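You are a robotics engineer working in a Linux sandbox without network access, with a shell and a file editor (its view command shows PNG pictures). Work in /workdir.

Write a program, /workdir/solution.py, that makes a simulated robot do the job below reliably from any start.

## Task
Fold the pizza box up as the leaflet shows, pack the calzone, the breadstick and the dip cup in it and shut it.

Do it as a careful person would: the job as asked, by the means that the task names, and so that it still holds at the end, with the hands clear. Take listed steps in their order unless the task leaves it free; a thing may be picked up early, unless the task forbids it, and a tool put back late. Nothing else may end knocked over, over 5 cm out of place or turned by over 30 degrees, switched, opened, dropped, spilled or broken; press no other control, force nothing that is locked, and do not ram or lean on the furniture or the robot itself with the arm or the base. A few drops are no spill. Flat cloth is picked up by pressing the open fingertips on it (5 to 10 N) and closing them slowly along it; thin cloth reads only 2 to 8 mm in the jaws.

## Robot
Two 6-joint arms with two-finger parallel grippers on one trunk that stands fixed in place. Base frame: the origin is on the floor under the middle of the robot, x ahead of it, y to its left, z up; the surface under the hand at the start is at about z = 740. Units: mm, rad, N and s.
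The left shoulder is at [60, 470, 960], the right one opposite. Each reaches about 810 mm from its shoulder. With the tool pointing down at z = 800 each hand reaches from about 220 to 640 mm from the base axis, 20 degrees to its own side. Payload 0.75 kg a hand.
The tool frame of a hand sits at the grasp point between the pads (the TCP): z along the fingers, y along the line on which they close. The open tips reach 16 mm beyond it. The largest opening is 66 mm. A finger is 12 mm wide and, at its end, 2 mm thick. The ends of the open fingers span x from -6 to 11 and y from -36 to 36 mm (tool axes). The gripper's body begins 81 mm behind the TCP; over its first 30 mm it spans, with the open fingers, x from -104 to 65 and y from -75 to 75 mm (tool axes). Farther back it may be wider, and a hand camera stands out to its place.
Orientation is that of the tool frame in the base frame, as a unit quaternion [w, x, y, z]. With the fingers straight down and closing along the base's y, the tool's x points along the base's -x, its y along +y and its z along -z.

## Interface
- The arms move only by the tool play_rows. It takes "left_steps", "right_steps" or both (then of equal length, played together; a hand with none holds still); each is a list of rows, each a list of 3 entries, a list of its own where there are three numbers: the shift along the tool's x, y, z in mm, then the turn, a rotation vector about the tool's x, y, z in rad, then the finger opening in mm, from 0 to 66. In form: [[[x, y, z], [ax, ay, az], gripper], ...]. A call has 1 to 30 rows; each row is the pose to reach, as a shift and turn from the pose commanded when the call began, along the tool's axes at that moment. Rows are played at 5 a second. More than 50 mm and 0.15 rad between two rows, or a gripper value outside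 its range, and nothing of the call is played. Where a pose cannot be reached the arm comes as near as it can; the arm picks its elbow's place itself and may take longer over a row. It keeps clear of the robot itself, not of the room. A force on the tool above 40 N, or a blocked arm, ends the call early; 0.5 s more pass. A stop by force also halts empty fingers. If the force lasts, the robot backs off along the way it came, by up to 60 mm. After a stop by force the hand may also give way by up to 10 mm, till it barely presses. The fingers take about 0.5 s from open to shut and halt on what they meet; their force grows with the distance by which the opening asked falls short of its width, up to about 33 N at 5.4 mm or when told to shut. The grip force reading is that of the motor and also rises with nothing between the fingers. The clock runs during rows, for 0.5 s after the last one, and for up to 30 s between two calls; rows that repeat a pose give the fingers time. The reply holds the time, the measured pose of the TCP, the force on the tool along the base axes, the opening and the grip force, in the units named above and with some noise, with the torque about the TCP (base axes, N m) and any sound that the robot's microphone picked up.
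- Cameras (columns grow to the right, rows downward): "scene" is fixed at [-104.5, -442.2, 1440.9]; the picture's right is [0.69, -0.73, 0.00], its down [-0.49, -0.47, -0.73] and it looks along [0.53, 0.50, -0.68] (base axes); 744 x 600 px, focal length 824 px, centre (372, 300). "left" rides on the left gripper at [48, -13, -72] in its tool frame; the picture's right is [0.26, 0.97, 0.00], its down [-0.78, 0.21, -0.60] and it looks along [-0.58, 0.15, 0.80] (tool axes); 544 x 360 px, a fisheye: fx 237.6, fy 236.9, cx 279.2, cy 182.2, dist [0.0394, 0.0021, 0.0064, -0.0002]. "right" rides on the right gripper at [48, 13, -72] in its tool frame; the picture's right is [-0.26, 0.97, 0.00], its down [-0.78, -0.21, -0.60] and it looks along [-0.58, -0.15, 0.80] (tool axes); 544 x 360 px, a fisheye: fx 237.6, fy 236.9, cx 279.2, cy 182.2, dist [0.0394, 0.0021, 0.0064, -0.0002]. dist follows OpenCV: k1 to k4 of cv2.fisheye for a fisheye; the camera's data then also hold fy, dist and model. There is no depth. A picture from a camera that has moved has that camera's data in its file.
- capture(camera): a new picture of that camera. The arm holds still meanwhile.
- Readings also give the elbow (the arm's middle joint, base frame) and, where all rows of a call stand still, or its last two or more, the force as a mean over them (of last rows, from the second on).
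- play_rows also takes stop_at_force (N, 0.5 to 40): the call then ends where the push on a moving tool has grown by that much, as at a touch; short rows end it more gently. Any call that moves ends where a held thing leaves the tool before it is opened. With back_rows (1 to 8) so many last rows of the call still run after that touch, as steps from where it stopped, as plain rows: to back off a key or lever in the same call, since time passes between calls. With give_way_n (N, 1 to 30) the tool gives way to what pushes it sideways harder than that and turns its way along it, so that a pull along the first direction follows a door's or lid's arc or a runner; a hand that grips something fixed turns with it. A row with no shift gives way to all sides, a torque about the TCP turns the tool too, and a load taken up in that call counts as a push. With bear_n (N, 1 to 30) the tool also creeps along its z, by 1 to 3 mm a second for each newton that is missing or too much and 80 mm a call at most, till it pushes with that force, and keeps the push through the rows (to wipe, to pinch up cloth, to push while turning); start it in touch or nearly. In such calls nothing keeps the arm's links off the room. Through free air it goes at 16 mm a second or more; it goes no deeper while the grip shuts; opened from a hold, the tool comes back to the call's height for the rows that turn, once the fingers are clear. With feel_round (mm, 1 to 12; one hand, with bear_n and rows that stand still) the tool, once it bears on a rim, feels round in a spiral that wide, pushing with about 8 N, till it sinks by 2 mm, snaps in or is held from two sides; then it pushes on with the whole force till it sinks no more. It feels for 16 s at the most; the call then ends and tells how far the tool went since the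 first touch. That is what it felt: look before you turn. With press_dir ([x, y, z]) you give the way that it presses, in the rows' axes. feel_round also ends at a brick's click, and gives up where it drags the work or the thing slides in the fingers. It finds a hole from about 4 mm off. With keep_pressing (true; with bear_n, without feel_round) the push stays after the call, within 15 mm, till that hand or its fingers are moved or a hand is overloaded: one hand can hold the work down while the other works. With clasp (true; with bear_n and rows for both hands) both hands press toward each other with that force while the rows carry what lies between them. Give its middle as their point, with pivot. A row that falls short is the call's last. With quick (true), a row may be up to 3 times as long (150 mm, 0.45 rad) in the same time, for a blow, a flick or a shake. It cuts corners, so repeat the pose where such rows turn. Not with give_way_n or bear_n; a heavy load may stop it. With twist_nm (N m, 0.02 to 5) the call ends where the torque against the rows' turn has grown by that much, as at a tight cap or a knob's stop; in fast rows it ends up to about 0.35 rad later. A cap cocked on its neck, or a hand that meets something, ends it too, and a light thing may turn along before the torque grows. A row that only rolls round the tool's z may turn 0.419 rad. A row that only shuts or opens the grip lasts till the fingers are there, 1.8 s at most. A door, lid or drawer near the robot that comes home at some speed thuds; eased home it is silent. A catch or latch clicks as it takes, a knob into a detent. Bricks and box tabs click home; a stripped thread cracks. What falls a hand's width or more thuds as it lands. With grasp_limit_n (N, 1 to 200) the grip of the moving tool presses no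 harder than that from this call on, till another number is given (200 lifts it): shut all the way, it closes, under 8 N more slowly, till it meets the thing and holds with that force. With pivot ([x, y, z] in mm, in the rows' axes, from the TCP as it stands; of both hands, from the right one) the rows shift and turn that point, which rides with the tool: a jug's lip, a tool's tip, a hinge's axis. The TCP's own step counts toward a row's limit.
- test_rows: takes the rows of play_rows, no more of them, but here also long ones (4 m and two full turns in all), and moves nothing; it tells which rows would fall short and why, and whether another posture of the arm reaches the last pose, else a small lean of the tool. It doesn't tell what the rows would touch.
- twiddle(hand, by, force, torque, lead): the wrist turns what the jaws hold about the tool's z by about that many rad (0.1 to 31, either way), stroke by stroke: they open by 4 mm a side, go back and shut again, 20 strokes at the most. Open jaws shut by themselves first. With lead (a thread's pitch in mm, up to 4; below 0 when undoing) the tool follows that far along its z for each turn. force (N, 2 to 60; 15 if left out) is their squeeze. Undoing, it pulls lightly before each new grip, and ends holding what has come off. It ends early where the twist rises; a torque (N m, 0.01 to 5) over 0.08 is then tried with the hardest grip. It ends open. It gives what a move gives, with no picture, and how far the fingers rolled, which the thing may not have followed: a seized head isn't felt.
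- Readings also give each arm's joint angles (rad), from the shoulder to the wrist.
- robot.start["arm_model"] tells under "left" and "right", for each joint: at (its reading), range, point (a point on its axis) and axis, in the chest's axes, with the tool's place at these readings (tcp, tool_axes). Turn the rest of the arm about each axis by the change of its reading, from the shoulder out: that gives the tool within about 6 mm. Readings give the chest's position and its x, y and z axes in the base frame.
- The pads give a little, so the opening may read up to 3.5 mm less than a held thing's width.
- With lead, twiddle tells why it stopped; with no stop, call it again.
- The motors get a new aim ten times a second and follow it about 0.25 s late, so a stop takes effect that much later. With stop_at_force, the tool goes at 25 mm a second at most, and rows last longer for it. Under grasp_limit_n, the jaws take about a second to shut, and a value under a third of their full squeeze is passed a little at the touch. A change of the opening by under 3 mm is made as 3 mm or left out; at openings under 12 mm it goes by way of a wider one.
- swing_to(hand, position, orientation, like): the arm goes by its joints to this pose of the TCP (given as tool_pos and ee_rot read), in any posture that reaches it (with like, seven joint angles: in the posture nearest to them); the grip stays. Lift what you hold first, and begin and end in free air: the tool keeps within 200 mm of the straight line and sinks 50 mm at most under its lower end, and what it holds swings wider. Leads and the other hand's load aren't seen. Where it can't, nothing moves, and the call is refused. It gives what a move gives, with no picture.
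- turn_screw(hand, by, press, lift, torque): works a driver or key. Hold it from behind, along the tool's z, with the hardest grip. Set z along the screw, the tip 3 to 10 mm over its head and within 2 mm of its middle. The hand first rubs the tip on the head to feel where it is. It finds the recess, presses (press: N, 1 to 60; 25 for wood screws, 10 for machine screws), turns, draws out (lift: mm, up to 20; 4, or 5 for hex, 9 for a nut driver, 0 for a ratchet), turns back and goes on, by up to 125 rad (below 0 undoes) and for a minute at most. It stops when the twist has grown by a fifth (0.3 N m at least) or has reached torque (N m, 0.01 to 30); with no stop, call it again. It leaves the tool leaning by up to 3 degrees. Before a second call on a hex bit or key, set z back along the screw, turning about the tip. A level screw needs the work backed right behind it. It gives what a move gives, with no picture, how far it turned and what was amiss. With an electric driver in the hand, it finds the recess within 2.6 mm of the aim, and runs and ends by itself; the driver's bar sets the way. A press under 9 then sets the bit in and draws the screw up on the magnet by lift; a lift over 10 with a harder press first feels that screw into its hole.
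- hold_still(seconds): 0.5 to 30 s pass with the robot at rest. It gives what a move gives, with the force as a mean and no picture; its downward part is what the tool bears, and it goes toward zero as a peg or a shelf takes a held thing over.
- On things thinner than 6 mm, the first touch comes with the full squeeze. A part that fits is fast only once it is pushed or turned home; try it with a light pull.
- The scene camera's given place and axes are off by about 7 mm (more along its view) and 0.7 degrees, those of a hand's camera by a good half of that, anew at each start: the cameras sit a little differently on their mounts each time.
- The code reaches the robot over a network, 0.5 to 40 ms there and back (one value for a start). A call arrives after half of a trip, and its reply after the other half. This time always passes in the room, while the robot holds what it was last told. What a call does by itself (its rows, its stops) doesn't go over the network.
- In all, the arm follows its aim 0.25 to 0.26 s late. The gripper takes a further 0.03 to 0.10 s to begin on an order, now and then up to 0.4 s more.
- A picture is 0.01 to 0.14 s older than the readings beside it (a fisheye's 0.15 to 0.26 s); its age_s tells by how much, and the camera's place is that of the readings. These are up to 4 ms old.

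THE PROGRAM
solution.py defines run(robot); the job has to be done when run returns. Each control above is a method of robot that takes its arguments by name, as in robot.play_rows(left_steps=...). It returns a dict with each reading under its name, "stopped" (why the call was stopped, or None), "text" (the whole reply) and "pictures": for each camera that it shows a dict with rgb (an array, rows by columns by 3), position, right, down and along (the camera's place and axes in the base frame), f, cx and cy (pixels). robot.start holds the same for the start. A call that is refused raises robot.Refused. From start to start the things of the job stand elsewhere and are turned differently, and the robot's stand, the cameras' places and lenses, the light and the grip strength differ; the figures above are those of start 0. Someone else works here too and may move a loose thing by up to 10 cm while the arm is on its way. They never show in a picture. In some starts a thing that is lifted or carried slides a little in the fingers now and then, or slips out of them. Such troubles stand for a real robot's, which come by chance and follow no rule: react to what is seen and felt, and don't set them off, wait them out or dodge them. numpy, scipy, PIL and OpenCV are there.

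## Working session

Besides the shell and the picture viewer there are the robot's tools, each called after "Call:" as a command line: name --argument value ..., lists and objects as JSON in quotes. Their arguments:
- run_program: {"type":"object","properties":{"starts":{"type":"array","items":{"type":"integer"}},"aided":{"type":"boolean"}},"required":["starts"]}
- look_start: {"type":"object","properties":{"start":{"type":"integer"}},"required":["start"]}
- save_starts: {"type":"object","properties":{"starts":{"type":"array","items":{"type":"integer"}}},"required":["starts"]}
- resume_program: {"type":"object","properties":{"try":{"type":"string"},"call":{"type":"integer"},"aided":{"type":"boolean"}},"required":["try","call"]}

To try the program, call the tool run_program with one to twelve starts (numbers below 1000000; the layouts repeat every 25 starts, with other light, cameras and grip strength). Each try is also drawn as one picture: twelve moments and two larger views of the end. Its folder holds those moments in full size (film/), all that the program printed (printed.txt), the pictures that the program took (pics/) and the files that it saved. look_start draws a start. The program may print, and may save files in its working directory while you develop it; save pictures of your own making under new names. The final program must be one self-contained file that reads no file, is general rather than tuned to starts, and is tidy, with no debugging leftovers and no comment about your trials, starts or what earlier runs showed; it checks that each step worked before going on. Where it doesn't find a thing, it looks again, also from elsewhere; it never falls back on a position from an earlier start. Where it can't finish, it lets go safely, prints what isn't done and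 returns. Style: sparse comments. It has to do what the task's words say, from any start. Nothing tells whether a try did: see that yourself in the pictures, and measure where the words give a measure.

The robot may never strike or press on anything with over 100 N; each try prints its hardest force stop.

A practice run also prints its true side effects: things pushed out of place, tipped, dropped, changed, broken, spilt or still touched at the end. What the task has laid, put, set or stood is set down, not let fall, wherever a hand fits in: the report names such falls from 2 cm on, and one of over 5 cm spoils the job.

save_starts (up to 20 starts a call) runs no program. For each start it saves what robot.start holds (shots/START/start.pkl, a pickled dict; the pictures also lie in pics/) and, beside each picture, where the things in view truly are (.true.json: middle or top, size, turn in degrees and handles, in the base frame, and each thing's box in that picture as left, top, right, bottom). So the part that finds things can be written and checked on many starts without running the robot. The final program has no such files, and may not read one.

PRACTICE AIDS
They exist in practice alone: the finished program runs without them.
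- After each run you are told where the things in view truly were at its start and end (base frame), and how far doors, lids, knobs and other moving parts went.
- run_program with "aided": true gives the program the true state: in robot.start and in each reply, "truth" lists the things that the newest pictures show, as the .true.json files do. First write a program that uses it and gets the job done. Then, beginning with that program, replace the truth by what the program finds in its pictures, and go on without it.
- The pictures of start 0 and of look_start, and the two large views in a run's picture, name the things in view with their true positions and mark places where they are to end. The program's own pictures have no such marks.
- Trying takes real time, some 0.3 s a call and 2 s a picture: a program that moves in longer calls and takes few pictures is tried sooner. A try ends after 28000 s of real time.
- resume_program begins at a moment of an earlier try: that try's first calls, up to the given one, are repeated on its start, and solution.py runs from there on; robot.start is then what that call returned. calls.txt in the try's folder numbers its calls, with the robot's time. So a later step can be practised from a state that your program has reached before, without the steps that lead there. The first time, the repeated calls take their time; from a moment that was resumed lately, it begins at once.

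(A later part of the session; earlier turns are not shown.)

```bash
cd /workdir; sed -n 330,621p src/ops.py
```

```text
        other = self.other(arm)

        def under(way, reach):
            across, lean, side, height = way
            return corner(apply(self.box.place, [across, reach - 198.7, height]), self.lean_axes(44, lean, side), 0)

        def at(way, angle, clear=0, load=0):
            across, lean, side, _ = way
            bent = self.box.bent({"front": angle, "top": 6 * load, "inner": 6 * load})
            step = against(bent, "inner", across, 30, self.lean_axes(45 - angle / 6, lean, side))
            return step.moved(-clear * bent.place[:3, 1], push=bent.frame("inner")[:3, 2] * load * 1.5)

        def steps(way):
            start, end = under(way, -14), at(way, 45, 15)
            return [start.moved(Z * 45), start, at(way, 45), at(way, 89, load=1), end, end.moved(Z * 50)]

        self.let_go(arm)
        ways = [(cost + height / 50, (*way, height)) for cost, way in FRONT_WAYS for height in (6, 14, 22)]
        way = self.plan(arm, ways, steps, "raise the front wall", DOUBLE_WALL, NOTHING)
        self.take_wall(other, "near side", self.swept(arm, steps(way)))
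        above, start, _, _, end, away = self.approach(arm, steps, way)
        self.go(arm, above, start, pace=15)
        held = other.step
        self.go(other, held.moved(Z * (22 + 1.4 * way[3])), pace=10)
        self.go(arm, under(way, 12), pace=8)
        self.do({other: other.line([held, held.moved(push=-Z * 12)], 8), arm: arm.line([at(way, 18 + way[3] / 3)], 8)})
        self.expect({"front": 38, "top": 10})
        self.go(arm, *[at(way, a, load=2 if a < 40 else 1) for a in np.linspace(30, 89, 5)], pace=12)
        self.go(arm, at(way, 70, load=0.4), at(way, 55), end, away, pace=20)
        self.do({other: [held] + [held.moved(width=24)] * 2 + other.line([held.moved(Z * 60, 24)])[1:]})

    def crease_top(self, arm):
        """Bend the wall's top crease well past square; only then will the tabs sink into their slots."""
        other, forward = self.other(arm), -self.box.place[:3, 1]

        def at(way, angle, load=0):
            across, lean, side = way
            bent = self.box.bent({"front": 0, "top": angle, "inner": 8 * load})
            return against(bent, "inner", across, 24, self.lean_axes(47, lean, side), 0, 140 * load)

        def steps(way):
            start = at(way, 45).moved(45 * forward + Z * 8)
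            return [start.moved(Z * 60), start, at(way, 45), at(way, 80, 1), at(way, 114, 1)]

        self.let_go(arm)
        self.let_go(other)
        way = self.plan(arm, FRONT_WAYS, steps, "crease the wall's top", DOUBLE_WALL, NOTHING)
        self.make_room(arm, steps(way))
        above, start, under, *path = self.approach(arm, steps, way)
        self.go(arm, above, start, under, pace=15)
        self.hold(other, WALL_SPOTS, self.swept(arm, [under, *path]), [path[-1].box], ["front", "top"], 25)
        self.expect({"front": 14, "top": 54})
        self.go(arm, *[at(way, a, 1) for a in (60, 75, 90, 102, 114)], at(way, 90, 0.5), at(way, 60), under, pace=8)
        self.let_go(other)
        self.go(arm, start, above)

    def roll(self, arm):
        """Roll the inner wall over with one finger while the other backs the front wall, then squeeze it down."""
        front, top, inner = (self.box.angles[name] for name in DOUBLE_WALL)

        def at(way, angles, tilt, width, radius, force=0, clear=0):
            across, lean, side, _ = way
            bent = self.box.bent(dict(zip(DOUBLE_WALL, angles)))
            F = bent.frame("inner")
            spot = apply(F, PANELS["inner"].point(across, radius, -1 - clear))
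            step = finger(spot, self.lean_axes(tilt, np.interp(tilt, [12, 40], [lean, 0]), side), width, side, F[:3, 2] * force)
            step.box = bent
            return step

        def backed(way, angles, low, force, widest=66):
            tip = at(way, angles, 0, 0, 36)
            wall = apply(tip.box.frame("front"), PANELS["front"].point(way[0], low, -2))
            _, y, z = (apply(tip.T, tip.point) - wall) @ self.box.place[:3, :3]
            tilt = min(np.arctan2(z, y), rad(way[3]))
            return at(way, angles, deg(tilt), min(widest, z / np.sin(tilt) if z > y else np.hypot(y, z)), 36, force)

        def steps(way):
            astride = at(way, (89, 92, 88), 0, 12, 40).moved(self.box.place[:3, 1] * 7, 30)
            ending = [at(way, (88, 92, 66), -6, 24, 44), astride, astride.moved(Z * 70)]
            if front > 78:
                return ending[::-1] + ending[1:]
            start = at(way, (front, top, inner), way[3] - 10, 22, 36, clear=18)
            rising = [(wall, low, max(heading - wall - inner, top - 10)) for wall, low, heading in
                      ((35, 34, 105), (45, 34, 130), (60, 38, 136), (75, 40, 140), (86, 42, 150))]
            path = [backed(way, (wall, fold, inner), low, 1.5, min(66, 2 * wall - 32)) for wall, low, fold in rising]
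            path += [backed(way, (86, *angles), low, force) for angles, low, force in (((76, 8), 40, 2), ((90, 18), 38, 5), ((90, 30), 35, 4))
                     if sum(angles) > rising[-1][2] + inner or angles[1] == 30]
            return [start.moved(Z * 50), start, *path, at(way, (88, 92, 48), 4, 36, 40), *ending]

        other = self.other(arm)
        ways = [(cost + (55 - steepest) / 20, (*way, steepest)) for cost, way in FRONT_WAYS for steepest in (55, 50, 45)]
        way = self.plan_held(arm, ways, steps, "roll the inner wall over", DOUBLE_WALL + FRONT_EARS, BACK_SPOTS)
        *path, low, astride, away = self.approach(arm, steps, way)
        if front > 78:
            self.go(arm, *path, pace=10)
            low = at(way, (89, 90, 88), -4, 12, 44)
        else:
            self.expect({"front": 50, "top": 55})
            self.go(arm, *path[:-1], pace=10, grasp_limit_n=200)
            self.do({arm: [path[-1].moved(width=0, push=-Z * 5)] * 4}, grasp_limit_n=9)
            self.go(arm, low.moved(width=0, push=-Z * 4), pace=5)
            self.expect({name: 88 for name in DOUBLE_WALL})
        self.do({arm: [low.moved(width=0)] * 4, other: [other.step.moved(push=-Z * 13)]}, grasp_limit_n=200)
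        tilts = ((6, 6), (12, 6), (0, 0), (-6, -10), (0, -10))
        self.go(arm, *[at(way, (89, 90, 88), tilt, 12, 42).moved(width=0, push=Z * pull) for tilt, pull in tilts], angle=0.06)
        self.do({arm: [arm.step.moved(width=arm.width + 5)]})
        self.go(arm, astride, away)
        self.let_go(other)

    def press_front(self, arm, across, force, tilts, later=()):
        """Press on the front wall's top; returns the way back."""
        def steps(R):
            step = corner(apply(self.box.place, [across, -88, 54]), R, 30)
            return [step.moved(Z * 25 - 50 * R[:, 2]), step] + [Step(step.T, 30, box=box) for box in later]

        ways = [(abs(tilt - tilts[0]) / 60, leaning(self.box.yaw - 90, tilt, roll)) for tilt in tilts for roll in (0, 180)]
        way = self.plan(arm, ways, steps, "press the front wall", DOUBLE_WALL, NOTHING)
        self.make_room(arm, steps(way))
        above, step, *_ = self.approach(arm, steps, way)
        self.go(arm, above, step.moved(Z * 8))
        self.go(arm, step, step.moved(push=-Z * force), pace=5)
        return [step.moved(), step.moved(Z * 6 - 40 * way[:, 2]), above]

    def lift_lid(self, arm):
        """Lift the lid by a wing, close to the back wall so that the wall's crease is the one that gives."""
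        def at(way, back, width=0):
            lean, sign = way
            bent = self.box.bent({"back": back, "near wing": 90})
            spot = apply(bent.frame("near wing"), PANELS["near wing"].point(207, 24, CARD / 2))
            step = finger(spot, bent.place[:3, :3] @ turn(X * rad(back - lean)) @ axes(-Z, sign * X), width)
            step.box = bent
            return step

        def steps(way):
            start, end = at(way, self.box.angles["back"], 22), at(way, 22, 22)
            return [start.moved(Z * 55), start, at(way, 55), end, end.moved(-55 * end.T[:3, 2])]

        ways = [(abs(lean - 25) / 50, (lean, sign)) for lean in (15, 25, 35) for sign in (1, -1)]
        way = self.plan_held(arm, ways, steps, "lift the lid", ["near wing"], FLOOR_SPOTS)
        above, start, _, end, away = self.approach(arm, steps, way)
        self.go(arm, above, start, pace=15)
        self.take_card(arm, 25)
        self.expect({"back": 11})
        self.go(arm, *[at(way, a) for a in (10, 20, 30, 42, 55, 42, 30, 22)], pace=12)
        self.do({arm: [end] * 2 + arm.line([end, away])})

    def raise_back(self, arm):
        """From behind, push the back wall upright and the lid over far enough to break its crease."""
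        first, bent = self.box.angles["back"], self.box.angles["lid"]

        def at(way, back, lid=bent, clear=0):
            heading, side = way
            step = against(self.box.bent({"back": back, "lid": lid}), "lid", 0, 152, leaning(self.box.yaw + heading, 46, 90 * side))
            return step.moved(clear * self.box.place[:3, 1])

        def steps(way):
            start, end = at(way, first, clear=35), at(way, 37, 11, 35)
            return [start.moved(Z * 70), start, at(way, first), at(way, 55), at(way, 90), at(way, 90, 32), end, end.moved(Z * 70)]

        ways = [((heading - 90) / 60, (heading, side)) for heading in (90, 105, 120) for side in (1, -1)]
        way = self.plan_held(arm, ways, steps, "raise the back wall", ["flap", "lid"], FLOOR_SPOTS, [self.box.bent({"back": 90, "lid": 32})])
        above, start, *_, end, away = self.approach(arm, steps, way)
        self.go(arm, above, start, pace=15)
        path = [at(way, a) for a in np.linspace(first, 90, 7)] + [at(way, 90, a) for a in (12, 24, 36)]
        self.expect({"back": 36, "lid": 10})
        self.go(arm, *path, *[at(way, b, l) for b, l in ((78, 28), (66, 22), (54, 16), (42, 11))], pace=15)
        self.go(arm, end, away)

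    def put_in(self, arm, name, food):
        """Carry a thing to its place in the box and set it down."""
        (_, width), slot = FOOD[name]
        wide = min(66, width + 18)
        self.packed.pop(name, None)
        self.aisle = max(-80, min(food[name].foot[1] + 55, 0))
        self.loose = np.vstack([np.empty((0, 4))] + [item.balls() for other, item in food.items() if other != name])

        def grasp(heading, tilt, cant, roll):
            R = leaning(heading, tilt)
            return turn(cross(R[:, 1], Z) * rad(cant)) @ R @ turn(Z * rad(roll))

        def steps(way):
            heading, spin, tilt, cant, rock, roll = way
            R = grasp(food[name].heading + heading, tilt, cant, roll)
            rise = 2.5 + 6 * np.sin(rad(tilt)) + wide / 2 * np.sin(rad(abs(cant)))
            take = finger(food[name].foot + Z * rise, R, wide)
            rise += (width / 2 + 4) * np.sin(rad(abs(rock)))
            put = finger(apply(self.box.place, [*slot, CARD + rise]), grasp(self.box.yaw + spin, tilt, cant + rock, roll), width + 8)
            high = [step.moved(Z * (TABLE + 62 - foot)) for step, foot in ((take, food[name].foot[2]), (put, TABLE + CARD))]
            return [take.moved(Z * 25 - 45 * R[:, 2]), take, *high, put, put.moved(Z * 45 - 30 * put.T[:3, 2])]

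        round_one = name == "dip cup"
        cants = (0,) if round_one else (0, 4, -4, 8, -8)
        ways = [(tilt / 80 + abs(cant) / 7 + abs(rock) / 30 + abs(spin + 90) / 200, (heading, spin, tilt, cant, rock, roll))
                for heading in range(0, 360, 20 if round_one else 180) for spin in ((-90, -105, -120) if round_one else (-90,))
                for tilt in range(0, 46, 6) for cant in cants for rock in cants for roll in (0, 180)]
        way = self.plan(arm, ways, steps, f"pack the {name}", beside=NOTHING)
        self.make_room(arm, steps(way))
        self.travel(arm, steps(way)[0])
        seen = self.find_food(self.snap(arm), food[name].foot[2], 0.4 if round_one else 0.18).get(name)
        if seen is None or np.linalg.norm((seen.foot - food[name].foot)[:2]) > 12:
            raise Again(f"the {name} has moved")
        across = steps(way)[1].T[:3, 1] * [1, 1, 0]
        food[name] = food[name]._replace(foot=food[name].foot + across * (across @ (seen.foot - food[name].foot)))
        above, take, lifted, over, put, away = steps(way)
        self.go(arm, above, take.moved(Z * 15), pace=20)
        self.go(arm, take.moved(-Z * 7), pace=6)
        take = take.moved(Z * (arm.at[2, 3] + 1 - take.T[2, 3]))
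        self.go(arm, take)
        self.go(arm, take.moved(Z * np.clip(take.T[2, 3] - arm.at[2, 3], -2, 2)))
        self.grip(arm, 0, 4, grasp_limit_n=4)
        if not width - 12 < arm.width < width + 6:
            raise Again(f"the {name} is not in the fingers")
        for goals, pace in (([lifted, over], 18), ([put.moved(Z * 12)], 18), ([put], 4)):
            if not self.play({arm: arm.line([goal.moved(width=0) for goal in goals], pace)}) and arm.width > width - 14:
                self.go(arm, goals[-1].moved(width=0), pace=pace)
            if arm.width < width - 14:
                raise Again(f"the {name} slipped out")
        food[name] = food[name]._replace(foot=apply(self.box.place, [*slot, CARD]), heading=self.box.yaw + 90)
        self.packed[name] = Item(np.array([*slot, CARD]), 90, food[name].size, 0).balls()
        self.grip(arm, put.width)
        self.go(arm, put.moved(Z * 25), away, pace=15, grasp_limit_n=200)

    def shut(self):
        """The left hand brings the lid over and backs the box; the right tucks the flap in and presses the lid home."""
        L, R = self.left, self.right
        back, lid, flap = (self.box.angles[name] for name in ("back", "lid", "flap"))

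        def behind(side, back, lid, radius, clear=0, force=0):
            bent = self.box.bent({"back": back, "lid": lid})
            F = bent.frame("lid")
            step = finger(apply(F, PANELS["lid"].point(0, radius, -clear)), self.lean_axes(-42, 0, side), 64, -side, F[:3, 2] * force)
            step.box = bent
            return step

        def backing(side, lid, force=3, shove=0):
            step = behind(side, 90, lid, 47 / np.sin(rad(lid)) + 1.5 / np.tan(rad(lid)), 0, force)
            step.push = step.push - shove * self.box.place[:3, 1]
            return step

        def over(side):
            keys = [(back, lid, 160, 30, 0), (back + 8, lid, 155, 6, 0), (70, lid + 4, 125, 2, 1), (89, lid + 10, 75, 2, 2),
                    (90, 35, 58, 1, 3), (90, 50, 54, 1, 3)]
            return [behind(side, np.clip(b, back, 90), np.clip(l, lid, 60), *rest) for b, l, *rest in keys] + [backing(side, 62)]

        def tucking(side, lid, flap, clear=0, force=0):
            bent = self.box.bent({"back": 90, "lid": lid, "flap": flap})
            F = bent.frame("flap")
            step = finger(apply(F, PANELS["flap"].point(0, 22, -clear - 1)), self.lean_axes(45, 0, side), 0, push=F[:3, 2] * force)
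            step.box = bent
            return step

        def tuck(side):
            return [tucking(side, 61, flap, 45), tucking(side, 61, flap, 4), tucking(side, 63, 85, 0, 2), tucking(side, 63, 114, 0, 3),
                    tucking(side, 69, 114, 0, 3), tucking(side, 75, 114, 0, 3), tucking(side, 80, 112, 0, 3)]

        sides, touch = [(0, 1), (0, -1)], ["lid", "flap", "back", "top", "inner", "front"]
        left = self.plan(L, sides, over, "bring the lid over", touch, NOTHING)
        right = self.plan(R, sides, tuck, "tuck the flap in", touch, self.swept(L, over(left)[-1:]))
        away = self.press_front(R, 0, 12, (40, 30, 48, 20), [over(left)[-1].box])
        start, *path = over(left)
        self.travel(L, start)
        self.go(L, *path, pace=12)
        self.box = path[-1].box
        self.go(R, *away, away[-1].moved(-30 * self.box.place[:3, 1]))
        start, *path = tuck(right)
        self.travel(R, start)
        for step in path:
            self.do({R: R.line([step], 8), L: L.line([backing(left, step.box.angles["lid"] + 1, 4, 2)], 2)})
        self.go(L, backing(left, 83, 7, 2), pace=5)
        self.go(R, R.step.moved(-25 * self.box.place[:3, 1] + Z * 10))
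        self.go(L, backing(left, 87, 7), pace=4)
        self.expect({"back": 89, "lid": 90, "flap": 90})
        self.go(R, R.step.moved(Z * 35))
        self.press_lid()

    def press_lid(self):
        """Press the lid's front down flush with the walls, and take both hands away."""
        def steps(side):
            top = corner(apply(self.box.place, [0, -62, 54]), self.lean_axes(40, 0, side), 0)
            return [top.moved(Z * (25 + 3 * max(0, 178 - self.box.angles["back"] - self.box.angles["lid"]))), top]

        L, R = self.left, self.right
        turned = [(gap(steps(side)[0].T, R.step.T)[1], side) for side in (1, -1)]
        if not np.any(L.step.push):
            self.park(L)
        above, top = steps(self.plan(R, turned, steps, "press the lid", list(PANELS)))
        self.travel(R, above)
        self.go(R, top, top.moved(push=-Z * 2), pace=5)
        self.expect({"back": 89, "lid": 91, "flap": 90})
        if np.any(L.step.push):
            self.go(L, L.step.moved(), *[L.step.moved(Z * z + 15 * self.box.place[:3, 1]) for z in (15, 70)])
        self.go(R, top, top.moved(Z * 30), top.moved(Z * 90 - 100 * self.box.place[:3, 1]), pace=8)
```

```bash
cd /workdir; cat src/job.py src/main.py
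```

```text
TRAY = ["near side", "far side", *FRONT_EARS, *DOUBLE_WALL]


class Job(Hands):
    """The leaflet's steps, each repeated until a look shows that it worked."""

    def __init__(self, robot):
        super().__init__(robot)
        self.ideal = None

    def back_off(self):
        """Let go with both hands and draw the fingers out along their own length."""
        for arm in sorted((self.left, self.right), key=lambda arm: np.any(arm.step.push)):
            if arm.at[2, 3] > TABLE + 170 and not np.any(arm.step.push):
                continue
            step = Step(arm.at, min(66, arm.width + 14))
            self.play({arm: [Step(arm.at, arm.width)] + [step] * 2}, grasp_limit_n=200)
            way = [step.moved(-s * step.T[:3, 2] + Z * s / 8) for s in np.arange(15, 121, 15)]
            while way and self.merit(arm, [step] + way, list(PANELS), NOTHING) < -1:
                way.pop()
            if way:
                self.play({arm: arm.line(way)})

    def until(self, what, done, act, look, tries=5):
        ideal = self.ideal
        for _ in range(tries):
            if done():
                break
            try:
                self.settle(30)
                act()
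            except Stuck as trouble:
                self.back_off()
                if isinstance(trouble, NoWay):
                    self.make_way(trouble.ease)
            look()
        self.ideal = ideal
        if not done():
            raise Stuck(f"could not {what}")

    def places(self):
        """Where the box would stand on the table and clear of other things, the nearest to the ideal place first."""
        points = apply(inv(self.box.place), each(self.box.rim_frames(), RIM))
        points = points[points[:, 2] < 40, :2][::2]
        if self.box.angles["front"] + self.box.angles["top"] < 20:
            points = np.vstack([points, [(-30, -212), (0, -212)]])
        ideal = np.array([max(self.ideal[0], self.edge + 98), self.ideal[1]])
        spots = ideal + np.mgrid[-80:41:10, -60:121:5].reshape(2, -1).T
        spots = spots[spots[:, 0] >= max(self.edge + 98, 290)]
        room = cKDTree(self.things[:, :2]).query(spots[:, None] + points, distance_upper_bound=14)[0].min(1)
        spots = spots[room >= min(14, room.max())]
        return [pose([*spot, TABLE]) for spot in sorted(spots, key=lambda spot: np.linalg.norm(spot - ideal))]

    def make_way(self, ease):
        """Slide the box to a place at which a piece of work is well within reach."""
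        box, tried = self.box, []
        for place in self.places():
            if all(gap(place, other)[0] > 14 for _, other in tried):
                self.box = Box(place, box.angles)
                tried.append((ease(), place))
                if tried[-1][0] > 0.4:
                    break
        self.box = box
        merit, place = max(tried, key=lambda pair: pair[0])
        if merit >= 0:
            self.ideal = place[:2, 3]
            self.settle(5)

    def settle(self, tolerance=12):
        """Bring the box to its work place."""
        L, R = self.left, self.right
        for passes in range(7):
            goal = self.places()[0]
            shift, angle = gap(self.box.place, goal)
            if shift < tolerance + 2 * passes and deg(angle) < 0.3 * (tolerance + 2 * passes) or self.box.angles["lid"] > 45:
                return
            goals = [blend(self.box.place, goal, share) for share in (1, 0.5, 0.25)]
            drags = [(self.drag, place, (R, L)) for place in goals]
            drags.insert(1 if shift > tolerance else 3, (self.drag, pose(goal[:3, 3], self.box.place[:3, :3]), (L,)))
            carries = [(self.carry, place, arm, name) for place in goals for arm in (L, R)
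                       for name in ("near side", "far side") if self.box.angles[name] > 80]
            for move, *how in carries + drags:
                try:
                    move(*how)
                except NoWay:
                    continue
                except Stuck:
                    self.back_off()
                break
            self.inspect(L)

    def bend(self, name, least, act, also=(), tries=5):
        def look():
            self.inspect(self.left, {name: 40} | dict(also))

        self.until(f"fold the {name}", lambda: self.box.angles[name] >= least, act, look, tries)

    def side_walls(self):
        self.settle()
        for name in ("near side", "far side"):
            self.bend(name, 28, lambda: self.pinch(self.left, name, 0, 82), tries=15)
        for name in ("near side", "far side"):
            ears = {ear: 15 for ear in CREASES if PANELS[ear].parent == name}
            self.bend(name, 84, lambda: self.sweep(self.left, name, 165, 10, 13, FRONT_SPOTS), ears)

    def ears(self):
        for name in ("near back ear", "far back ear", "near front ear", "far front ear"):
            self.bend(name, 72, lambda: self.turn_ear(self.left, name), {PANELS[name].parent: 6})

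    def front_wall(self):
        self.bend("front", 25, lambda: self.raise_front(self.right), {"top": 15, "inner": 12, "near side": 6})

    def inner_wall(self):
        def clicked():
            return self.clicks >= 2

        def look():
            self.inspect(self.right, {} if clicked() else {"front": 35, "top": 20, "inner": 35})

        def press():
            if pressed and not clicked():
                self.roll(self.right)
            self.go(self.right, *self.press_front(self.right, 0, 25, (0, 8, 16, 24)))
            pressed.append(True)

        self.until("crease the wall's top", lambda: self.box.angles["top"] + self.box.angles["inner"] > 42,
                   lambda: self.crease_top(self.right), lambda: self.inspect(self.left, {"front": 15, "top": 25}))
        self.ideal = (385, 100 - max(0, self.edge - 287))
        pressed = []
        self.settle()
        self.until("roll the inner wall over", lambda: clicked() or self.box.angles["front"] > 78, lambda: self.roll(self.right), look, 6)
        self.fixed |= {name: 90 for name in TRAY}
        self.expect(self.fixed)
        self.until("lock the inner wall", lambda: pressed and clicked(), press, look, 5)

    def wings_and_flap(self):
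        self.settle()
        for name, middle in (("near wing", 245), ("far wing", 245), ("flap", 0)):
            self.bend(name, 54, lambda: self.pinch(self.left, name, middle, 115), tries=15)
        for name in ("near wing", "far wing"):
            self.bend(name, 86, lambda: self.sweep(self.left, name, 178, 225, 10, WING_SPOTS))

    def back_wall(self):
        self.bend("back", 6, lambda: self.lift_lid(self.left), {"back": 15, "lid": 12})
        self.bend("back", 27, lambda: self.raise_back(self.left), {"back": 25, "lid": 20, "flap": 8})

    def seek_food(self, food):
        """Look over the board and the box until all three things are seen."""
        found = {}
        self.let_go(self.right)
        self.park(self.left)
        board = self.things[np.abs(self.things[:, 1] + 180) < 200]
        board = board[board[:, 0] < self.behind + 200]
        places = [item.foot for item in food.values()] or [np.median(board, 0) if len(board) else np.array([450, -200, TABLE])]
        grid = np.mgrid[330:700:120, -320:20:110, TABLE:TABLE + 1].reshape(3, -1).T
        places += [self.box.place[:3, 3], *sorted(grid, key=lambda place: np.linalg.norm(place - places[0]))]
        for place in places:
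            if any(np.linalg.norm(place - item.foot) < 40 for item in found.values()):
                continue
            points = place + np.mgrid[-120:121:60, -50:51:50, 0:1].reshape(3, -1).T
            found = self.find_food(self.view(self.right, points, place + Z * 270)) | found
            if len(found) == len(FOOD):
                return found
        raise Stuck("cannot see the " + " and the ".join(name for name in FOOD if name not in found))

    def pack(self):
        food = {}

        def look():
            food.update(self.seek_food(food))

        def inside(name):
            item = food[name]
            along = turn(Z * rad(item.heading))[:, 0] * (item.size[0] - item.size[1]) / 2
            ends = apply(inv(self.box.place), [item.foot + along, item.foot - along])[:, :2]
            return name in self.packed and np.abs(ends).max() + item.size[1] / 2 < 80

        self.settle()
        look()
        for name in [*FOOD, *FOOD]:
            self.until(f"pack the {name}", lambda: inside(name), lambda: self.put_in(self.right, name, food), look, 8)

    def close(self):
        def lid():
            return self.box.angles["back"] + self.box.angles["lid"]

        def look():
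            self.park(self.right)
            self.inspect(self.left, {"back": 6, "lid": 25, "flap": 8}, 220)

        self.inspect(self.left, {"back": 12, "lid": 12})
        self.until("shut the lid", lambda: lid() > 175, lambda: self.shut() if lid() < 150 else self.press_lid(), look)

    def begin(self):
        self.calibrate()
        self.ideal = (385, 215)
        self.behind = max(385, self.edge + 98) + 175
        with suppress(Stuck):
            for item in self.seek_food({}).values():
                for x, y, _, radius in item.balls():
                    self.tall |= np.linalg.norm(GROUND[..., :2] - [x, y], axis=2) < radius - 3
            self.list_things()

    def withdraw(self):
        """Let go and take both hands away, as far as that can be done."""
        for move in (self.back_off, lambda: self.park(self.right), lambda: self.park(self.left)):
            with suppress(Stuck, self.robot.Refused):
                move()

    def attempt(self, step):
        """Do a step, with a fresh look and another go if it gets stuck; returns what stopped it, if anything."""
        trouble = None
        for _ in range(3):
            try:
                if trouble and self.ideal is not None:
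                    self.inspect(self.left, {name: 10 for name, angle in self.box.angles.items() if angle > 5})
                return step(self)
            except (Stuck, self.robot.Refused) as error:
                trouble = error
                self.withdraw()
        return trouble


STEPS = [(Job.begin, "finding the box"), (Job.side_walls, "the side walls"), (Job.ears, "the ears"),
         (Job.front_wall, "the front wall"), (Job.inner_wall, "the inner wall"), (Job.wings_and_flap, "the wings and the flap"),
         (Job.back_wall, "the back wall"), (Job.pack, "packing the food"), (Job.close, "shutting the lid")]
def run(robot):
    job = Job(robot)
    for done, (step, _) in enumerate(STEPS):
        trouble = job.attempt(step)
        if trouble:
            print(f"Stopped: {trouble}. Not done: {', '.join(what for _, what in STEPS[done:])}.")
            return
    job.withdraw()
    print("The box is folded, packed and shut.")
```

```bash
cd /workdir; cat src/view.py src/eyes.py
```

```text
GROUND = np.insert(np.mgrid[140:800:8, -450:760:8].transpose(1, 2, 0), 2, TABLE, 2).astype(float)


def each(frames, points):
    return np.einsum("nij,nj->ni", frames[:, :3, :3], points) + frames[:, :3, 3]


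def sample(image, pixels):
    pixels = np.clip(pixels, -9, 9999).astype(np.float32)
    return cv2.remap(image, pixels[..., 0], pixels[..., 1], cv2.INTER_LINEAR)


def spread(shift, yaw, height=1.0, tilt=0.25, creases={}):
    """How far the box may be from where it is thought to be, in the terms of Box.varied."""
    return np.array([shift, shift, height, tilt, tilt, yaw] + [creases.get(name, 0) for name in CREASES], float)


class View:
    """A hand camera's picture. Green minus blue tells card from table, in shade as well as in light."""

    def __init__(self, picture, arm, other):
        self.lens, self.arm, self.q = picture, arm, arm.q
        self.read = pose(picture["position"], np.column_stack([picture[key] for key in ("right", "down", "along")]))
        self.camera = self.placed(arm.offset, arm.mount)
        self.open = self.unhidden(other).astype(np.float32)
        rgb = cv2.GaussianBlur(picture["rgb"].astype(np.float32), (0, 0), 0.7)
        if arm.balance is None:
            arm.balance = self.balance(rgb)
        red, green, blue = cv2.split(rgb if arm.balance is None else rgb * arm.balance)
        self.yellow, self.red, self.bright = green - blue, red - green, red
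        self.clear = self.open * (red > 40)
        tan = (self.yellow > 38) & (self.red < 0.92 * self.yellow) & (self.clear > 0)
        self.level = np.median(self.yellow[tan]) if tan.any() else 60.0
        reddish = np.clip(self.red - 0.85 * self.yellow - 4, 0, None)
        full = self.level * np.interp(red, [45, 95], [0.62, 1])
        self.card = np.clip((self.yellow - 2 * reddish - 10) / (full - 10), 0, 1.1).astype(np.float32)
        self.vote = np.clip(3 * self.card - 1.8, -1, 1) * self.clear
        self.coarse = cv2.resize(self.vote, np.array(self.vote.shape[::-1]) // 2, interpolation=cv2.INTER_AREA)

    def balance(self, rgb):
        """The gains that take the camera's colour cast off the grey table."""
        pixels = self.project(GROUND[20:52, 40:-35])
        grey = sample(rgb, pixels)[sample(self.open, pixels) > 0.99]
        grey = grey[(grey.min(1) > 0.72 * grey.max(1)) & (grey.min(1) > 60)]
        if len(grey) > 80:
            grey = np.median(grey[grey[:, 1] >= np.median(grey[:, 1])], 0)
            return np.float32([1.035, 1, 0.945] * (grey[1] / grey))

    def placed(self, offset, mount):
        """The camera's true pose, given the errors of the joint readings and of its mount."""
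        tool = self.arm.chain.tool
        return tool(self.q + offset) @ inv(tool(self.q)) @ self.read @ pose(mount[:3], turn(mount[3:]))

    def project(self, points):
        p = (points - self.camera[:3, 3]) @ self.camera[:3, :3]
        off = np.hypot(p[..., 0], p[..., 1]) + 1e-9
        angle = np.minimum(np.arctan2(off, p[..., 2]), 1.9)
        scale = angle * np.polyval([*self.lens["dist"][::-1], 1], angle ** 2) / off
        return p[..., :2] * scale[..., None] * [self.lens["f"], self.lens["fy"]] + [self.lens["cx"], self.lens["cy"]]

    def on_plane(self, pixels, height):
        """The points at a height that the pixels show."""
        p = (pixels - [self.lens["cx"], self.lens["cy"]]) / [self.lens["f"], self.lens["fy"]]
        off = angle = np.linalg.norm(p, axis=-1, keepdims=True) + 1e-9
        for _ in range(6):
            angle = off / np.polyval([*self.lens["dist"][::-1], 1], angle ** 2)
        rays = np.concatenate([p / off * np.sin(angle), np.cos(angle)], -1) @ self.camera[:3, :3].T
        return self.camera[:3, 3] + rays * (height - self.camera[2, 3]) / np.minimum(rays[..., 2:], -0.01)

    def unhidden(self, other):
        """Where neither the lens's rim nor the own fingers nor the other arm are in the way."""
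        mask = np.zeros(self.lens["rgb"].shape[:2], np.uint8)
        cv2.circle(mask, (int(self.lens["cx"]), int(self.lens["cy"])), int(1.1 * self.lens["f"]), 1, -1)
        s = np.linspace(-3, 85, 30)
        for side in (-1, 1):
            edges = [np.column_stack([x, side * (self.arm.width / 2 + y), 16 - s])
                     for x in (-6 - 0.4 * s, 11 + 0.24 * s) for y in (0.05 * s - 2, 5 + 0.5 * s)]
            outline = self.project(apply(self.arm.at, np.vstack(edges)))
            cv2.fillConvexPoly(mask, cv2.convexHull(outline.astype(np.int32)), 0)
        centres, radii = other.balls(other.q + other.offset, other.width)
        sizes = 1.15 * self.lens["f"] * (radii + 4) / np.linalg.norm(centres - self.camera[:3, 3], axis=1)
        for pixel, size in zip(self.project(centres).astype(int).tolist(), sizes):
            cv2.circle(mask, pixel, int(size), 0, -1)
        return mask

    def silhouette(self, box, shrink=1):
        pixels = ((self.project(each(box.rim_frames(), RIM)) + 0.5) / shrink - 0.5) * 8
        mask = np.zeros(np.array(self.vote.shape) // shrink, np.uint8)
        for outline in np.split(pixels.astype(np.int32), np.flatnonzero(np.diff(RIM_PANEL)) + 1):
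            cv2.fillPoly(mask, [outline], 1, shift=3)
        return mask

    def edges(self, box, radius):
        """Points of the box's outline: where on the blank, where seen, the outward direction, and whether found."""
        frames, flat = box.rim_frames(), RIM + RIM_STEP / 2
        outward = np.cross(RIM_STEP, Z)
        eye = np.einsum("nji,nj->ni", frames[:, :3, :3], self.camera[:3, 3] - each(frames, flat))
        flat[:, 2] -= CARD / 2 * np.sign(np.sum(eye * outward, 1) * eye[:, 2])
        pixels = self.project(each(frames, flat))
        along = self.project(each(frames, flat + 0.01 * RIM_STEP)) - pixels
        along /= np.linalg.norm(along, axis=1)[:, None] + 1e-12
        normal = along[:, ::-1] * [-1, 1] * np.sign(eye[:, 2:])
        s = np.arange(-radius - 3, radius + 3.1, 0.5)
        line = pixels[:, None] + normal[:, None] * s[:, None]
        mask = self.silhouette(box).astype(np.float32)
        around = pixels[:, None] + normal[:, None] * np.array([-3, 2.5, 5])[:, None]
        shown = np.all(np.abs(sample(mask, around) - [1, 0, 0]) < 0.1, 1) & np.all(sample(self.clear, around) > 0.99, 1)
        card = np.mean([sample(self.card, line + k * along[:, None]) for k in (-1.5, 0, 1.5)], 0)
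        clear = sample(self.clear, line) > 0.99
        slope = card[:, 4:-8] - card[:, 8:-4]
        fitting = (card[:, :-12] > 0.65) & (card[:, 12:] < 0.55) & clear[:, :-12] & clear[:, 12:]
        score = slope * fitting * np.exp(-0.5 * (s[6:-6] / radius) ** 2)
        i, k = np.arange(len(flat)), np.clip(score.argmax(1), 1, score.shape[1] - 2)
        a, b, c = slope[i, k - 1], slope[i, k], slope[i, k + 1]
        offset = s[6:-6][k] + 0.5 * np.clip(0.5 * (a - c) / np.minimum(a - 2 * b + c, -1e-6), -1, 1)
        return flat, pixels + normal * offset[:, None], normal, shown, shown & (score[i, k] > 0.12)

    def fit(self, box, sigma, x=None, radii=(9, 6, 4, 3, 3)):
        """Fit the box's outline to the picture's edges."""
        x = np.zeros(len(sigma)) if x is None else x
        free = np.diag(sigma)[sigma > 0]
        for radius in radii:
            flat, seen, normal, shown, found = self.edges(box.varied(x), radius)

            def miss(x):
                return np.sum((self.project(each(box.varied(x).rim_frames(), flat)) - seen) * normal, 1)[found]

            for _ in range(2):
                error = miss(x)
                J = np.array([(miss(x + 1e-3 * d) - error) * 1e3 for d in free])
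                weight = (radius / 3) ** -2 / (1 + (error * 3 / radius) ** 2) ** 2
                information = J * weight @ J.T + np.eye(len(free))
                x = x - np.linalg.solve(information, J * weight @ error + x[sigma > 0] / sigma[sigma > 0]) @ free
        votes = self.vote[self.silhouette(box.varied(x)) > 0]
        return Fit(box, x, np.sum(np.abs(miss(x)) < 2), shown.sum(), np.sum(votes < -0.9) / (np.sum(votes != 0) + 500),
                   free.T @ np.linalg.inv(information) @ free)


class Fit:
    """A fitted box, the outline points that agree among those in view, and the part of it that shows no card."""

    def __init__(self, box, x, hits, shown, stray, covariance=None):
        self.box, self.x, self.hits, self.shown, self.stray, self.covariance = box.varied(x), x, hits, shown, stray, covariance
        self.share = hits / max(shown, 1)


def search(views, box, sigma, earlier=None, rounds=10, crowd=120):
    """The variation of the box, or of its earlier shape, whose silhouettes cover the most card and the least else."""
    def score(x):
        varied = box.varied(x)
        return sum(np.sum(view.coarse * view.silhouette(varied, 2)) for view in views) - 2 * np.sum((x[free] / sigma[free]) ** 2)

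    random, free = np.random.default_rng(0), sigma > 3
    undone = np.r_[np.zeros(6), [(earlier or box).angles[name] - box.angles[name] for name in CREASES]] * free
    best, width = np.outer([0, 0.5, 1], undone), sigma * free
    for _ in range(rounds):
        tries = np.vstack([best, best[random.integers(len(best), size=crowd)] + width * random.normal(size=(crowd, len(sigma)))])
        best = np.array(sorted(tries, key=score, reverse=True)[:8])
        width = 0.4 * width + 0.4 * best.std(0)
    return best[0]


def rescan(views, box, sigma, fits):
    """Try each doubtful crease through its whole range, with the box placed as each picture has it."""
    found = np.array([fit.x for fit in fits])
    for i in 6 + np.flatnonzero(sigma[6:] > 10):
        def score(turns):
            found[:, i] = turns
            cover = sum(np.sum(view.coarse * view.silhouette(box.varied(x), 2)) for view, x in zip(views, found))
            return cover - 2 * np.mean(found[:, i] / sigma[i]) ** 2

        fitted, best = found[:, i].copy(), max(np.arange(-3, 3, 0.1) * sigma[i], key=score)
        found[:, i] = best if score(best) > score(fitted) + 5 else fitted
    return found


def merged(box, fits, sigma):
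    """The mean of several pictures' fits, each weighted by what it can tell."""
    free, x = sigma > 0, np.zeros(len(sigma))
    doubt = np.diag(spread(2, 0.5, 1.5, 0.3, dict.fromkeys(CREASES, 1.5)) ** 2)
    weights = [np.linalg.inv((fit.covariance + doubt)[np.ix_(free, free)]) for fit in fits]
    x[free] = np.linalg.solve(sum(weights), sum(weight @ fit.x[free] for weight, fit in zip(weights, fits)))
    return Fit(box, x, sum(fit.hits for fit in fits), sum(fit.shown for fit in fits), max(fit.stray for fit in fits))
READING_ERRORS = np.tile([0.025, 0.02, 0.02, 0.05, 0.05, 0.05, 5, 5, 5, 0.008, 0.008, 0.008], 2)
SURVEY = [(0, 0, 350, 0), (90, -110, 250, 60), (90, 110, 300, 130), (-110, 120, 230, 180),
          (-120, -20, 330, 240), (-60, -130, 240, 300), (20, 30, 200, 200)]
BOARD = 10
FOOD = {"dip cup": ((54, 54), (-26, 46)), "calzone": ((86, 48), (-30, -27)), "breadstick": ((103, 28), (40, 0))}


class Item(namedtuple("Item", "foot heading size misfit")):
    def balls(self):
        """Spheres that cover the thing, as rows of centre and radius."""
        along = turn(Z * rad(self.heading))[:, 0] * (self.size[0] - self.size[1])
        return np.array([(*(self.foot + s * along + Z * 10), self.size[1] / 2) for s in np.linspace(-0.5, 0.5, 5)])


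class Eyes(Rig):
    """Keeps track of the box and of the table around it, through the hand cameras."""

    def __init__(self, robot):
        super().__init__(robot)
        self.bare = np.full(GROUND.shape[:2], 0.6)
        self.edge, self.things, self.tall = 0, np.empty((0, 3)), np.zeros(GROUND.shape[:2], bool)
        self.fixed, self.card_yellow, self.seen = {}, 60, None

    def snap(self, arm):
        return View(self.robot.capture(camera=arm.name)["pictures"][arm.name], arm, self.other(arm))

    def view(self, arm, points, eye, roll=None):
        """A picture of the points from near the given place, past the fingers."""
        target, home = points.mean(0), np.array([380, 0.5 * arm.chain.shoulder[1], max(eye[2], 980)]) - eye
        other = self.other(arm)
        centres, radii = other.balls(other.aim, other.step.width)
        ways = []
        for pull in (0, 50, 100, 170, 250):
            at = eye + home * pull / max(np.linalg.norm(home), 250)
            rays, to_arm = points - at, centres - at
            rays /= np.linalg.norm(rays, axis=1)[:, None]
            unhidden = np.all(np.sum(to_arm ** 2, 1) - (rays @ to_arm.T) ** 2 > radii ** 2, 1)
            for spin in range(0, 360, 20):
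                for aside in (0, -22, 22):
                    R = axes(target - at, Y) @ turn(Z * rad(spin)) @ turn(X * rad(aside)) @ turn(Y * rad(11))
                    x, y, z = (rays @ R).T
                    seen = np.mean(unhidden & (np.abs(deg(np.arctan2(-x, z)) - 11) < 18) & (np.abs(y) < 0.8))
                    twist = gap(pose(R=R), arm.step.T)[1] / 12 if roll is None else abs((spin - roll + 180) % 360 - 180) / 60
                    ways.append((pull / 250 + abs(aside) / 200 + twist - seen, Step(pose(at - R @ arm.eye, R), 66)))
        step = self.choose(arm, ways, lambda step: [step], beside=None if np.any(other.step.push) else NOTHING)
        if step is None:
            raise Stuck(f"the {arm.name} arm finds no place to look from")
        self.travel(arm, step)
        return self.snap(arm)

    def map_table(self, view):
        """Note where the table is bare, and from that its front edge and the things on it."""
        pale = (view.clear > 0) & (view.bright > 90) & (view.yellow < 25) & (view.red < 25)
        if pale.sum() < 500:
            return
        tint = np.median(view.yellow[pale]) + np.interp(view.bright, [80, 170], [20, 13])
        table = (view.yellow < tint) & (view.red < tint + 6) & (view.bright > 48)
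        shown = view.open * (1 - cv2.dilate(view.silhouette(self.box), np.ones((11, 11), np.uint8)))
        pixels = view.project(GROUND)
        steep = np.linalg.norm(GROUND - view.camera[:3, 3], axis=2) < 2.1 * (view.camera[2, 3] - TABLE)
        self.bare += 0.4 * steep * (sample(shown, pixels) > 0.99) * (sample(table.astype(np.float32), pixels) - self.bare)
        ahead = np.abs(GROUND[0, :, 1] - 150) < 300
        self.edge = GROUND[np.argmin(np.cumsum(np.mean(self.bare[:, ahead] - 0.55, 1))), 0, 0] + 4
        self.list_things()

    def list_things(self):
        taken = ((self.bare < 0.3) & (GROUND[..., 0] > self.edge + 20) | self.tall).astype(np.uint8)
        for contour in cv2.findContours(cv2.morphologyEx(taken, cv2.MORPH_CLOSE, np.ones((3, 3), np.uint8)),
                                        cv2.RETR_EXTERNAL, cv2.CHAIN_APPROX_NONE)[0]:
            cv2.fillPoly(taken, [contour], 1)
        taken = cv2.morphologyEx(cv2.morphologyEx(taken, cv2.MORPH_OPEN, np.ones((3, 3), np.uint8)), cv2.MORPH_CLOSE, np.ones((5, 5), np.uint8))
        heights = np.minimum(10 * cv2.distanceTransform(taken, cv2.DIST_L2, 3) - 8 + 30 * self.tall, 28)[taken > 0]
        self.things = GROUND[taken > 0]
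        self.loose = np.column_stack([self.things[:, :2], TABLE + heights, np.full(len(heights), 7)])[::2]

    def find_blank(self, view, guess, shift, yaw):
        box = guess.varied(search([view], guess, spread(shift, yaw), rounds=12, crowd=150))
        fit = view.fit(box, spread(25, 8, 25, 6), radii=(24, 18, 12, 8, 5, 3, 3))
        return fit if fit.hits > 40 and fit.share > 0.8 else None

    def adjust(self, sights):
        """Solve for the blank's place and the errors of both arms' readings; returns the worst misfit."""
        def misfits(x):
            place, rows = pose([x[0], x[1], TABLE], turn(Z * x[2])), []
            for view, fit in sights:
                errors = x[3:].reshape(2, 12)[int(view.arm is self.right)]
                D = inv(place) @ view.placed(errors[:6], errors[6:]) @ inv(view.camera) @ fit.box.place
                noise = np.linalg.cholesky(0.3 * fit.covariance[:6, :6] + np.diag([0.6, 0.6, 0.6, 0.12, 0.12, 0.12]) ** 2)
                rows.append(np.linalg.solve(noise, np.r_[D[:3, 3], deg(turn_of(D[:3, :3]))]))
            return np.array(rows)

        first = sights[-1][1].box
        x = least_squares(lambda x: np.r_[misfits(x).ravel(), x[3:] / READING_ERRORS],
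                          np.r_[first.place[:2, 3], rad(first.yaw), 0 * READING_ERRORS], x_scale=np.r_[9, 9, 0.03, READING_ERRORS]).x
        self.box = Box(pose([x[0], x[1], TABLE], turn(Z * x[2])))
        for arm, errors in zip((self.left, self.right), x[3:].reshape(2, 12)):
            arm.correct(errors[:6], errors[6:])
        return np.linalg.norm(misfits(x), axis=1).max()

    def survey(self, arm, sights):
        """Add one hand's pictures of the flat blank to the sights; tells whether they are enough and agree."""
        self.park(self.other(arm))
        before, misfit = len(sights), 0
        for spin in (0, 100):
            for dx, dy, height, roll in SURVEY:
                points = apply(self.box.place, RIM[::6])
                points = points[points[:, 0] > 280]
                points = points[np.argsort(np.linalg.norm(points - arm.chain.shoulder, axis=1))[:70]]
                out = (points.mean(0) - arm.chain.shoulder) * [1, 1, 0]
                above = arm.chain.shoulder * [1, 1, 0] + out * min(1, 450 / np.linalg.norm(out))
                above[0] = max(above[0], 350)
                view = self.view(arm, points, above + [dx, dy, TABLE + height], roll + spin)
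                fit = self.find_blank(view, self.box, 25, 6) or self.find_blank(view, self.box, 90, 30)
                if fit:
                    sights.append((view, fit))
                    misfit = self.adjust(sights)
                if len(sights) - before == len(SURVEY) or misfit > 7:
                    return misfit <= 7
        return len(sights) - before >= 4

    def calibrate(self):
        """Find the flat blank, and learn from many views of it where the hands truly are."""
        self.box = Box(pose([400, 100, TABLE]))
        for _ in range(5):
            sights = []
            if self.survey(self.left, sights) and self.survey(self.right, sights):
                for view, _ in sights:
                    view.camera = view.placed(view.arm.offset, view.arm.mount)
                    self.map_table(view)
                self.card_yellow = np.median([view.level for view, _ in sights if view.arm is self.right])
                return
        raise Stuck("the flat box is not found")

    def track(self, views, creases={}, shift=4, yaw=1.5):
        """Fit the box to pictures; creases tells by how much those just worked on may be off."""
        creases = {name: 2.5 for name, angle in self.box.angles.items() if abs(angle) > 5} | creases
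        sigma = spread(shift, yaw, creases={name: off for name, off in creases.items() if name not in self.fixed})
        x = search(views, self.box, sigma, self.seen, crowd=110 + 2 * shift) if sigma.max() > 5 else None
        fits = [view.fit(self.box, sigma, x) for view in views]
        if sigma[6:].max() > 10:
            fits = [view.fit(self.box, sigma, x) for view, x in zip(views, rescan(views, self.box, sigma, fits))]
        return merged(self.box, fits, sigma)

    def glance(self, arm):
        """Check the box's place from where the hand is."""
        fit = self.track([self.snap(arm)])
        if fit.share < 0.7 and fit.shown > 15 or fit.stray > 0.18:
            self.inspect(arm)
        elif fit.hits > 25:
            self.box = Box(fit.box.on_table().place, self.box.angles)

    def inspect(self, arm, creases={}, aside=0):
        """Look at the box, at the named creases from two sides, and from elsewhere if that leaves doubt."""
        names = [name for name in creases if creases[name] > 10 and name not in self.fixed]
        points = np.vstack([apply(self.box.frame(name), PANELS[name].rim[::2]) for name in names or ["base"]])
        points = np.vstack([points, apply(self.box.place, PANELS["base"].rim[::8])])
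        _, y, z = apply(inv(self.box.place), points).mean(0) * [0, 0.8, 1] + [0, aside, 270 - aside / 2.5]
        views, fits, count = [], [], 2 if names else 1
        for eye, enough in (((-110, y, z), 0.88), ((90, y - 20, z + 10), 0.85), ((-90, y + 70, z + 90), 0.8),
                            ((80, y - 90, z + 110), 0.75), ((-40, y - 40, z + 140), 0.7)):
            views.append(self.view(arm, points, apply(self.box.place, eye)))
            if len(views) < count:
                continue
            for shift in (8, 60 if len(views) == count else 120):
                fit = self.track(views[-count:], creases, shift, 1 + shift / 3)
                if fit.hits > 35 * count and fit.stray < 0.18:
                    fits.append((fit, views[-1]))
                fit, source = max(fits, key=lambda found: found[0].share, default=(None, None))
                if fit and fit.share > enough:
                    self.seen = self.box = fit.box.on_table()
                    self.map_table(source)
                    return
        raise Stuck("the box is not recognised")

    def footing(self, view, pixels):
        """The height of what a thing with this outline lies on: the box's floor, the board or the table."""
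        if np.abs(apply(inv(self.box.place), view.on_plane(pixels.mean(0), TABLE + 15))[:2]).max() < 85:
            return TABLE + CARD
        inside = cv2.fillConvexPoly(np.ones(view.red.shape, np.uint8), pixels.astype(np.int32), 0)
        ring = (np.abs(cv2.distanceTransform(inside, cv2.DIST_L2, 3) - 7) < 3) & (view.open > 0)
        return TABLE + BOARD * (np.mean(view.red[ring] > 0.35 * self.card_yellow) > 0.4)

    def find_food(self, view, foot=None, tolerance=0.18):
        """The calzone, the breadstick and the cup, as far as the picture shows them whole."""
        found = {}
        lid = (view.red > 0.4 * self.card_yellow + 3.5 * np.maximum(view.yellow - 4, 0)) & (view.bright > 110)
        crust = (view.yellow > 1.17 * self.card_yellow) & (view.yellow + view.red > 2.05 * self.card_yellow)
        for mask, height in ((lid, 25), (crust, 9)):
            mask = cv2.morphologyEx(mask.astype(np.uint8), cv2.MORPH_CLOSE, np.ones((3, 3), np.uint8))
            mask = cv2.morphologyEx(mask, cv2.MORPH_OPEN, np.ones((5, 5), np.uint8))
            for contour in cv2.findContours(mask, cv2.RETR_EXTERNAL, cv2.CHAIN_APPROX_NONE)[0]:
                pixels = cv2.convexHull(contour)[:, 0].astype(float)
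                if len(pixels) < 6 or sample(view.open, pixels[None]).min() < 0.5:
                    continue
                level = foot or self.footing(view, pixels)
                outline = view.on_plane(pixels, level + height)[:, :2].astype(np.float32)
                m = cv2.moments(outline)
                heading = 0.5 * np.arctan2(2 * m["mu11"], m["mu20"] - m["mu02"])
                R = turn(Z * heading)[:2, :2]
                low, high = (outline @ R).min(0), (outline @ R).max(0)
                middle = cv2.minEnclosingCircle(outline)[0] if height == 25 else R @ (low + high) / 2
                if np.linalg.norm(middle - view.camera[:2, 3]) > 300 or middle[0] < self.edge or middle[1] < -420:
                    continue
                for name, (size, _) in FOOD.items():
                    misfit = np.abs(((high - low) / size - 1) * [1, 0.6]).max()
                    if (name == "dip cup") == (height == 25) and misfit < (found[name].misfit if name in found else tolerance):
                        found[name] = Item(np.r_[middle, level], deg(heading), np.array(size), misfit)
        return found
```

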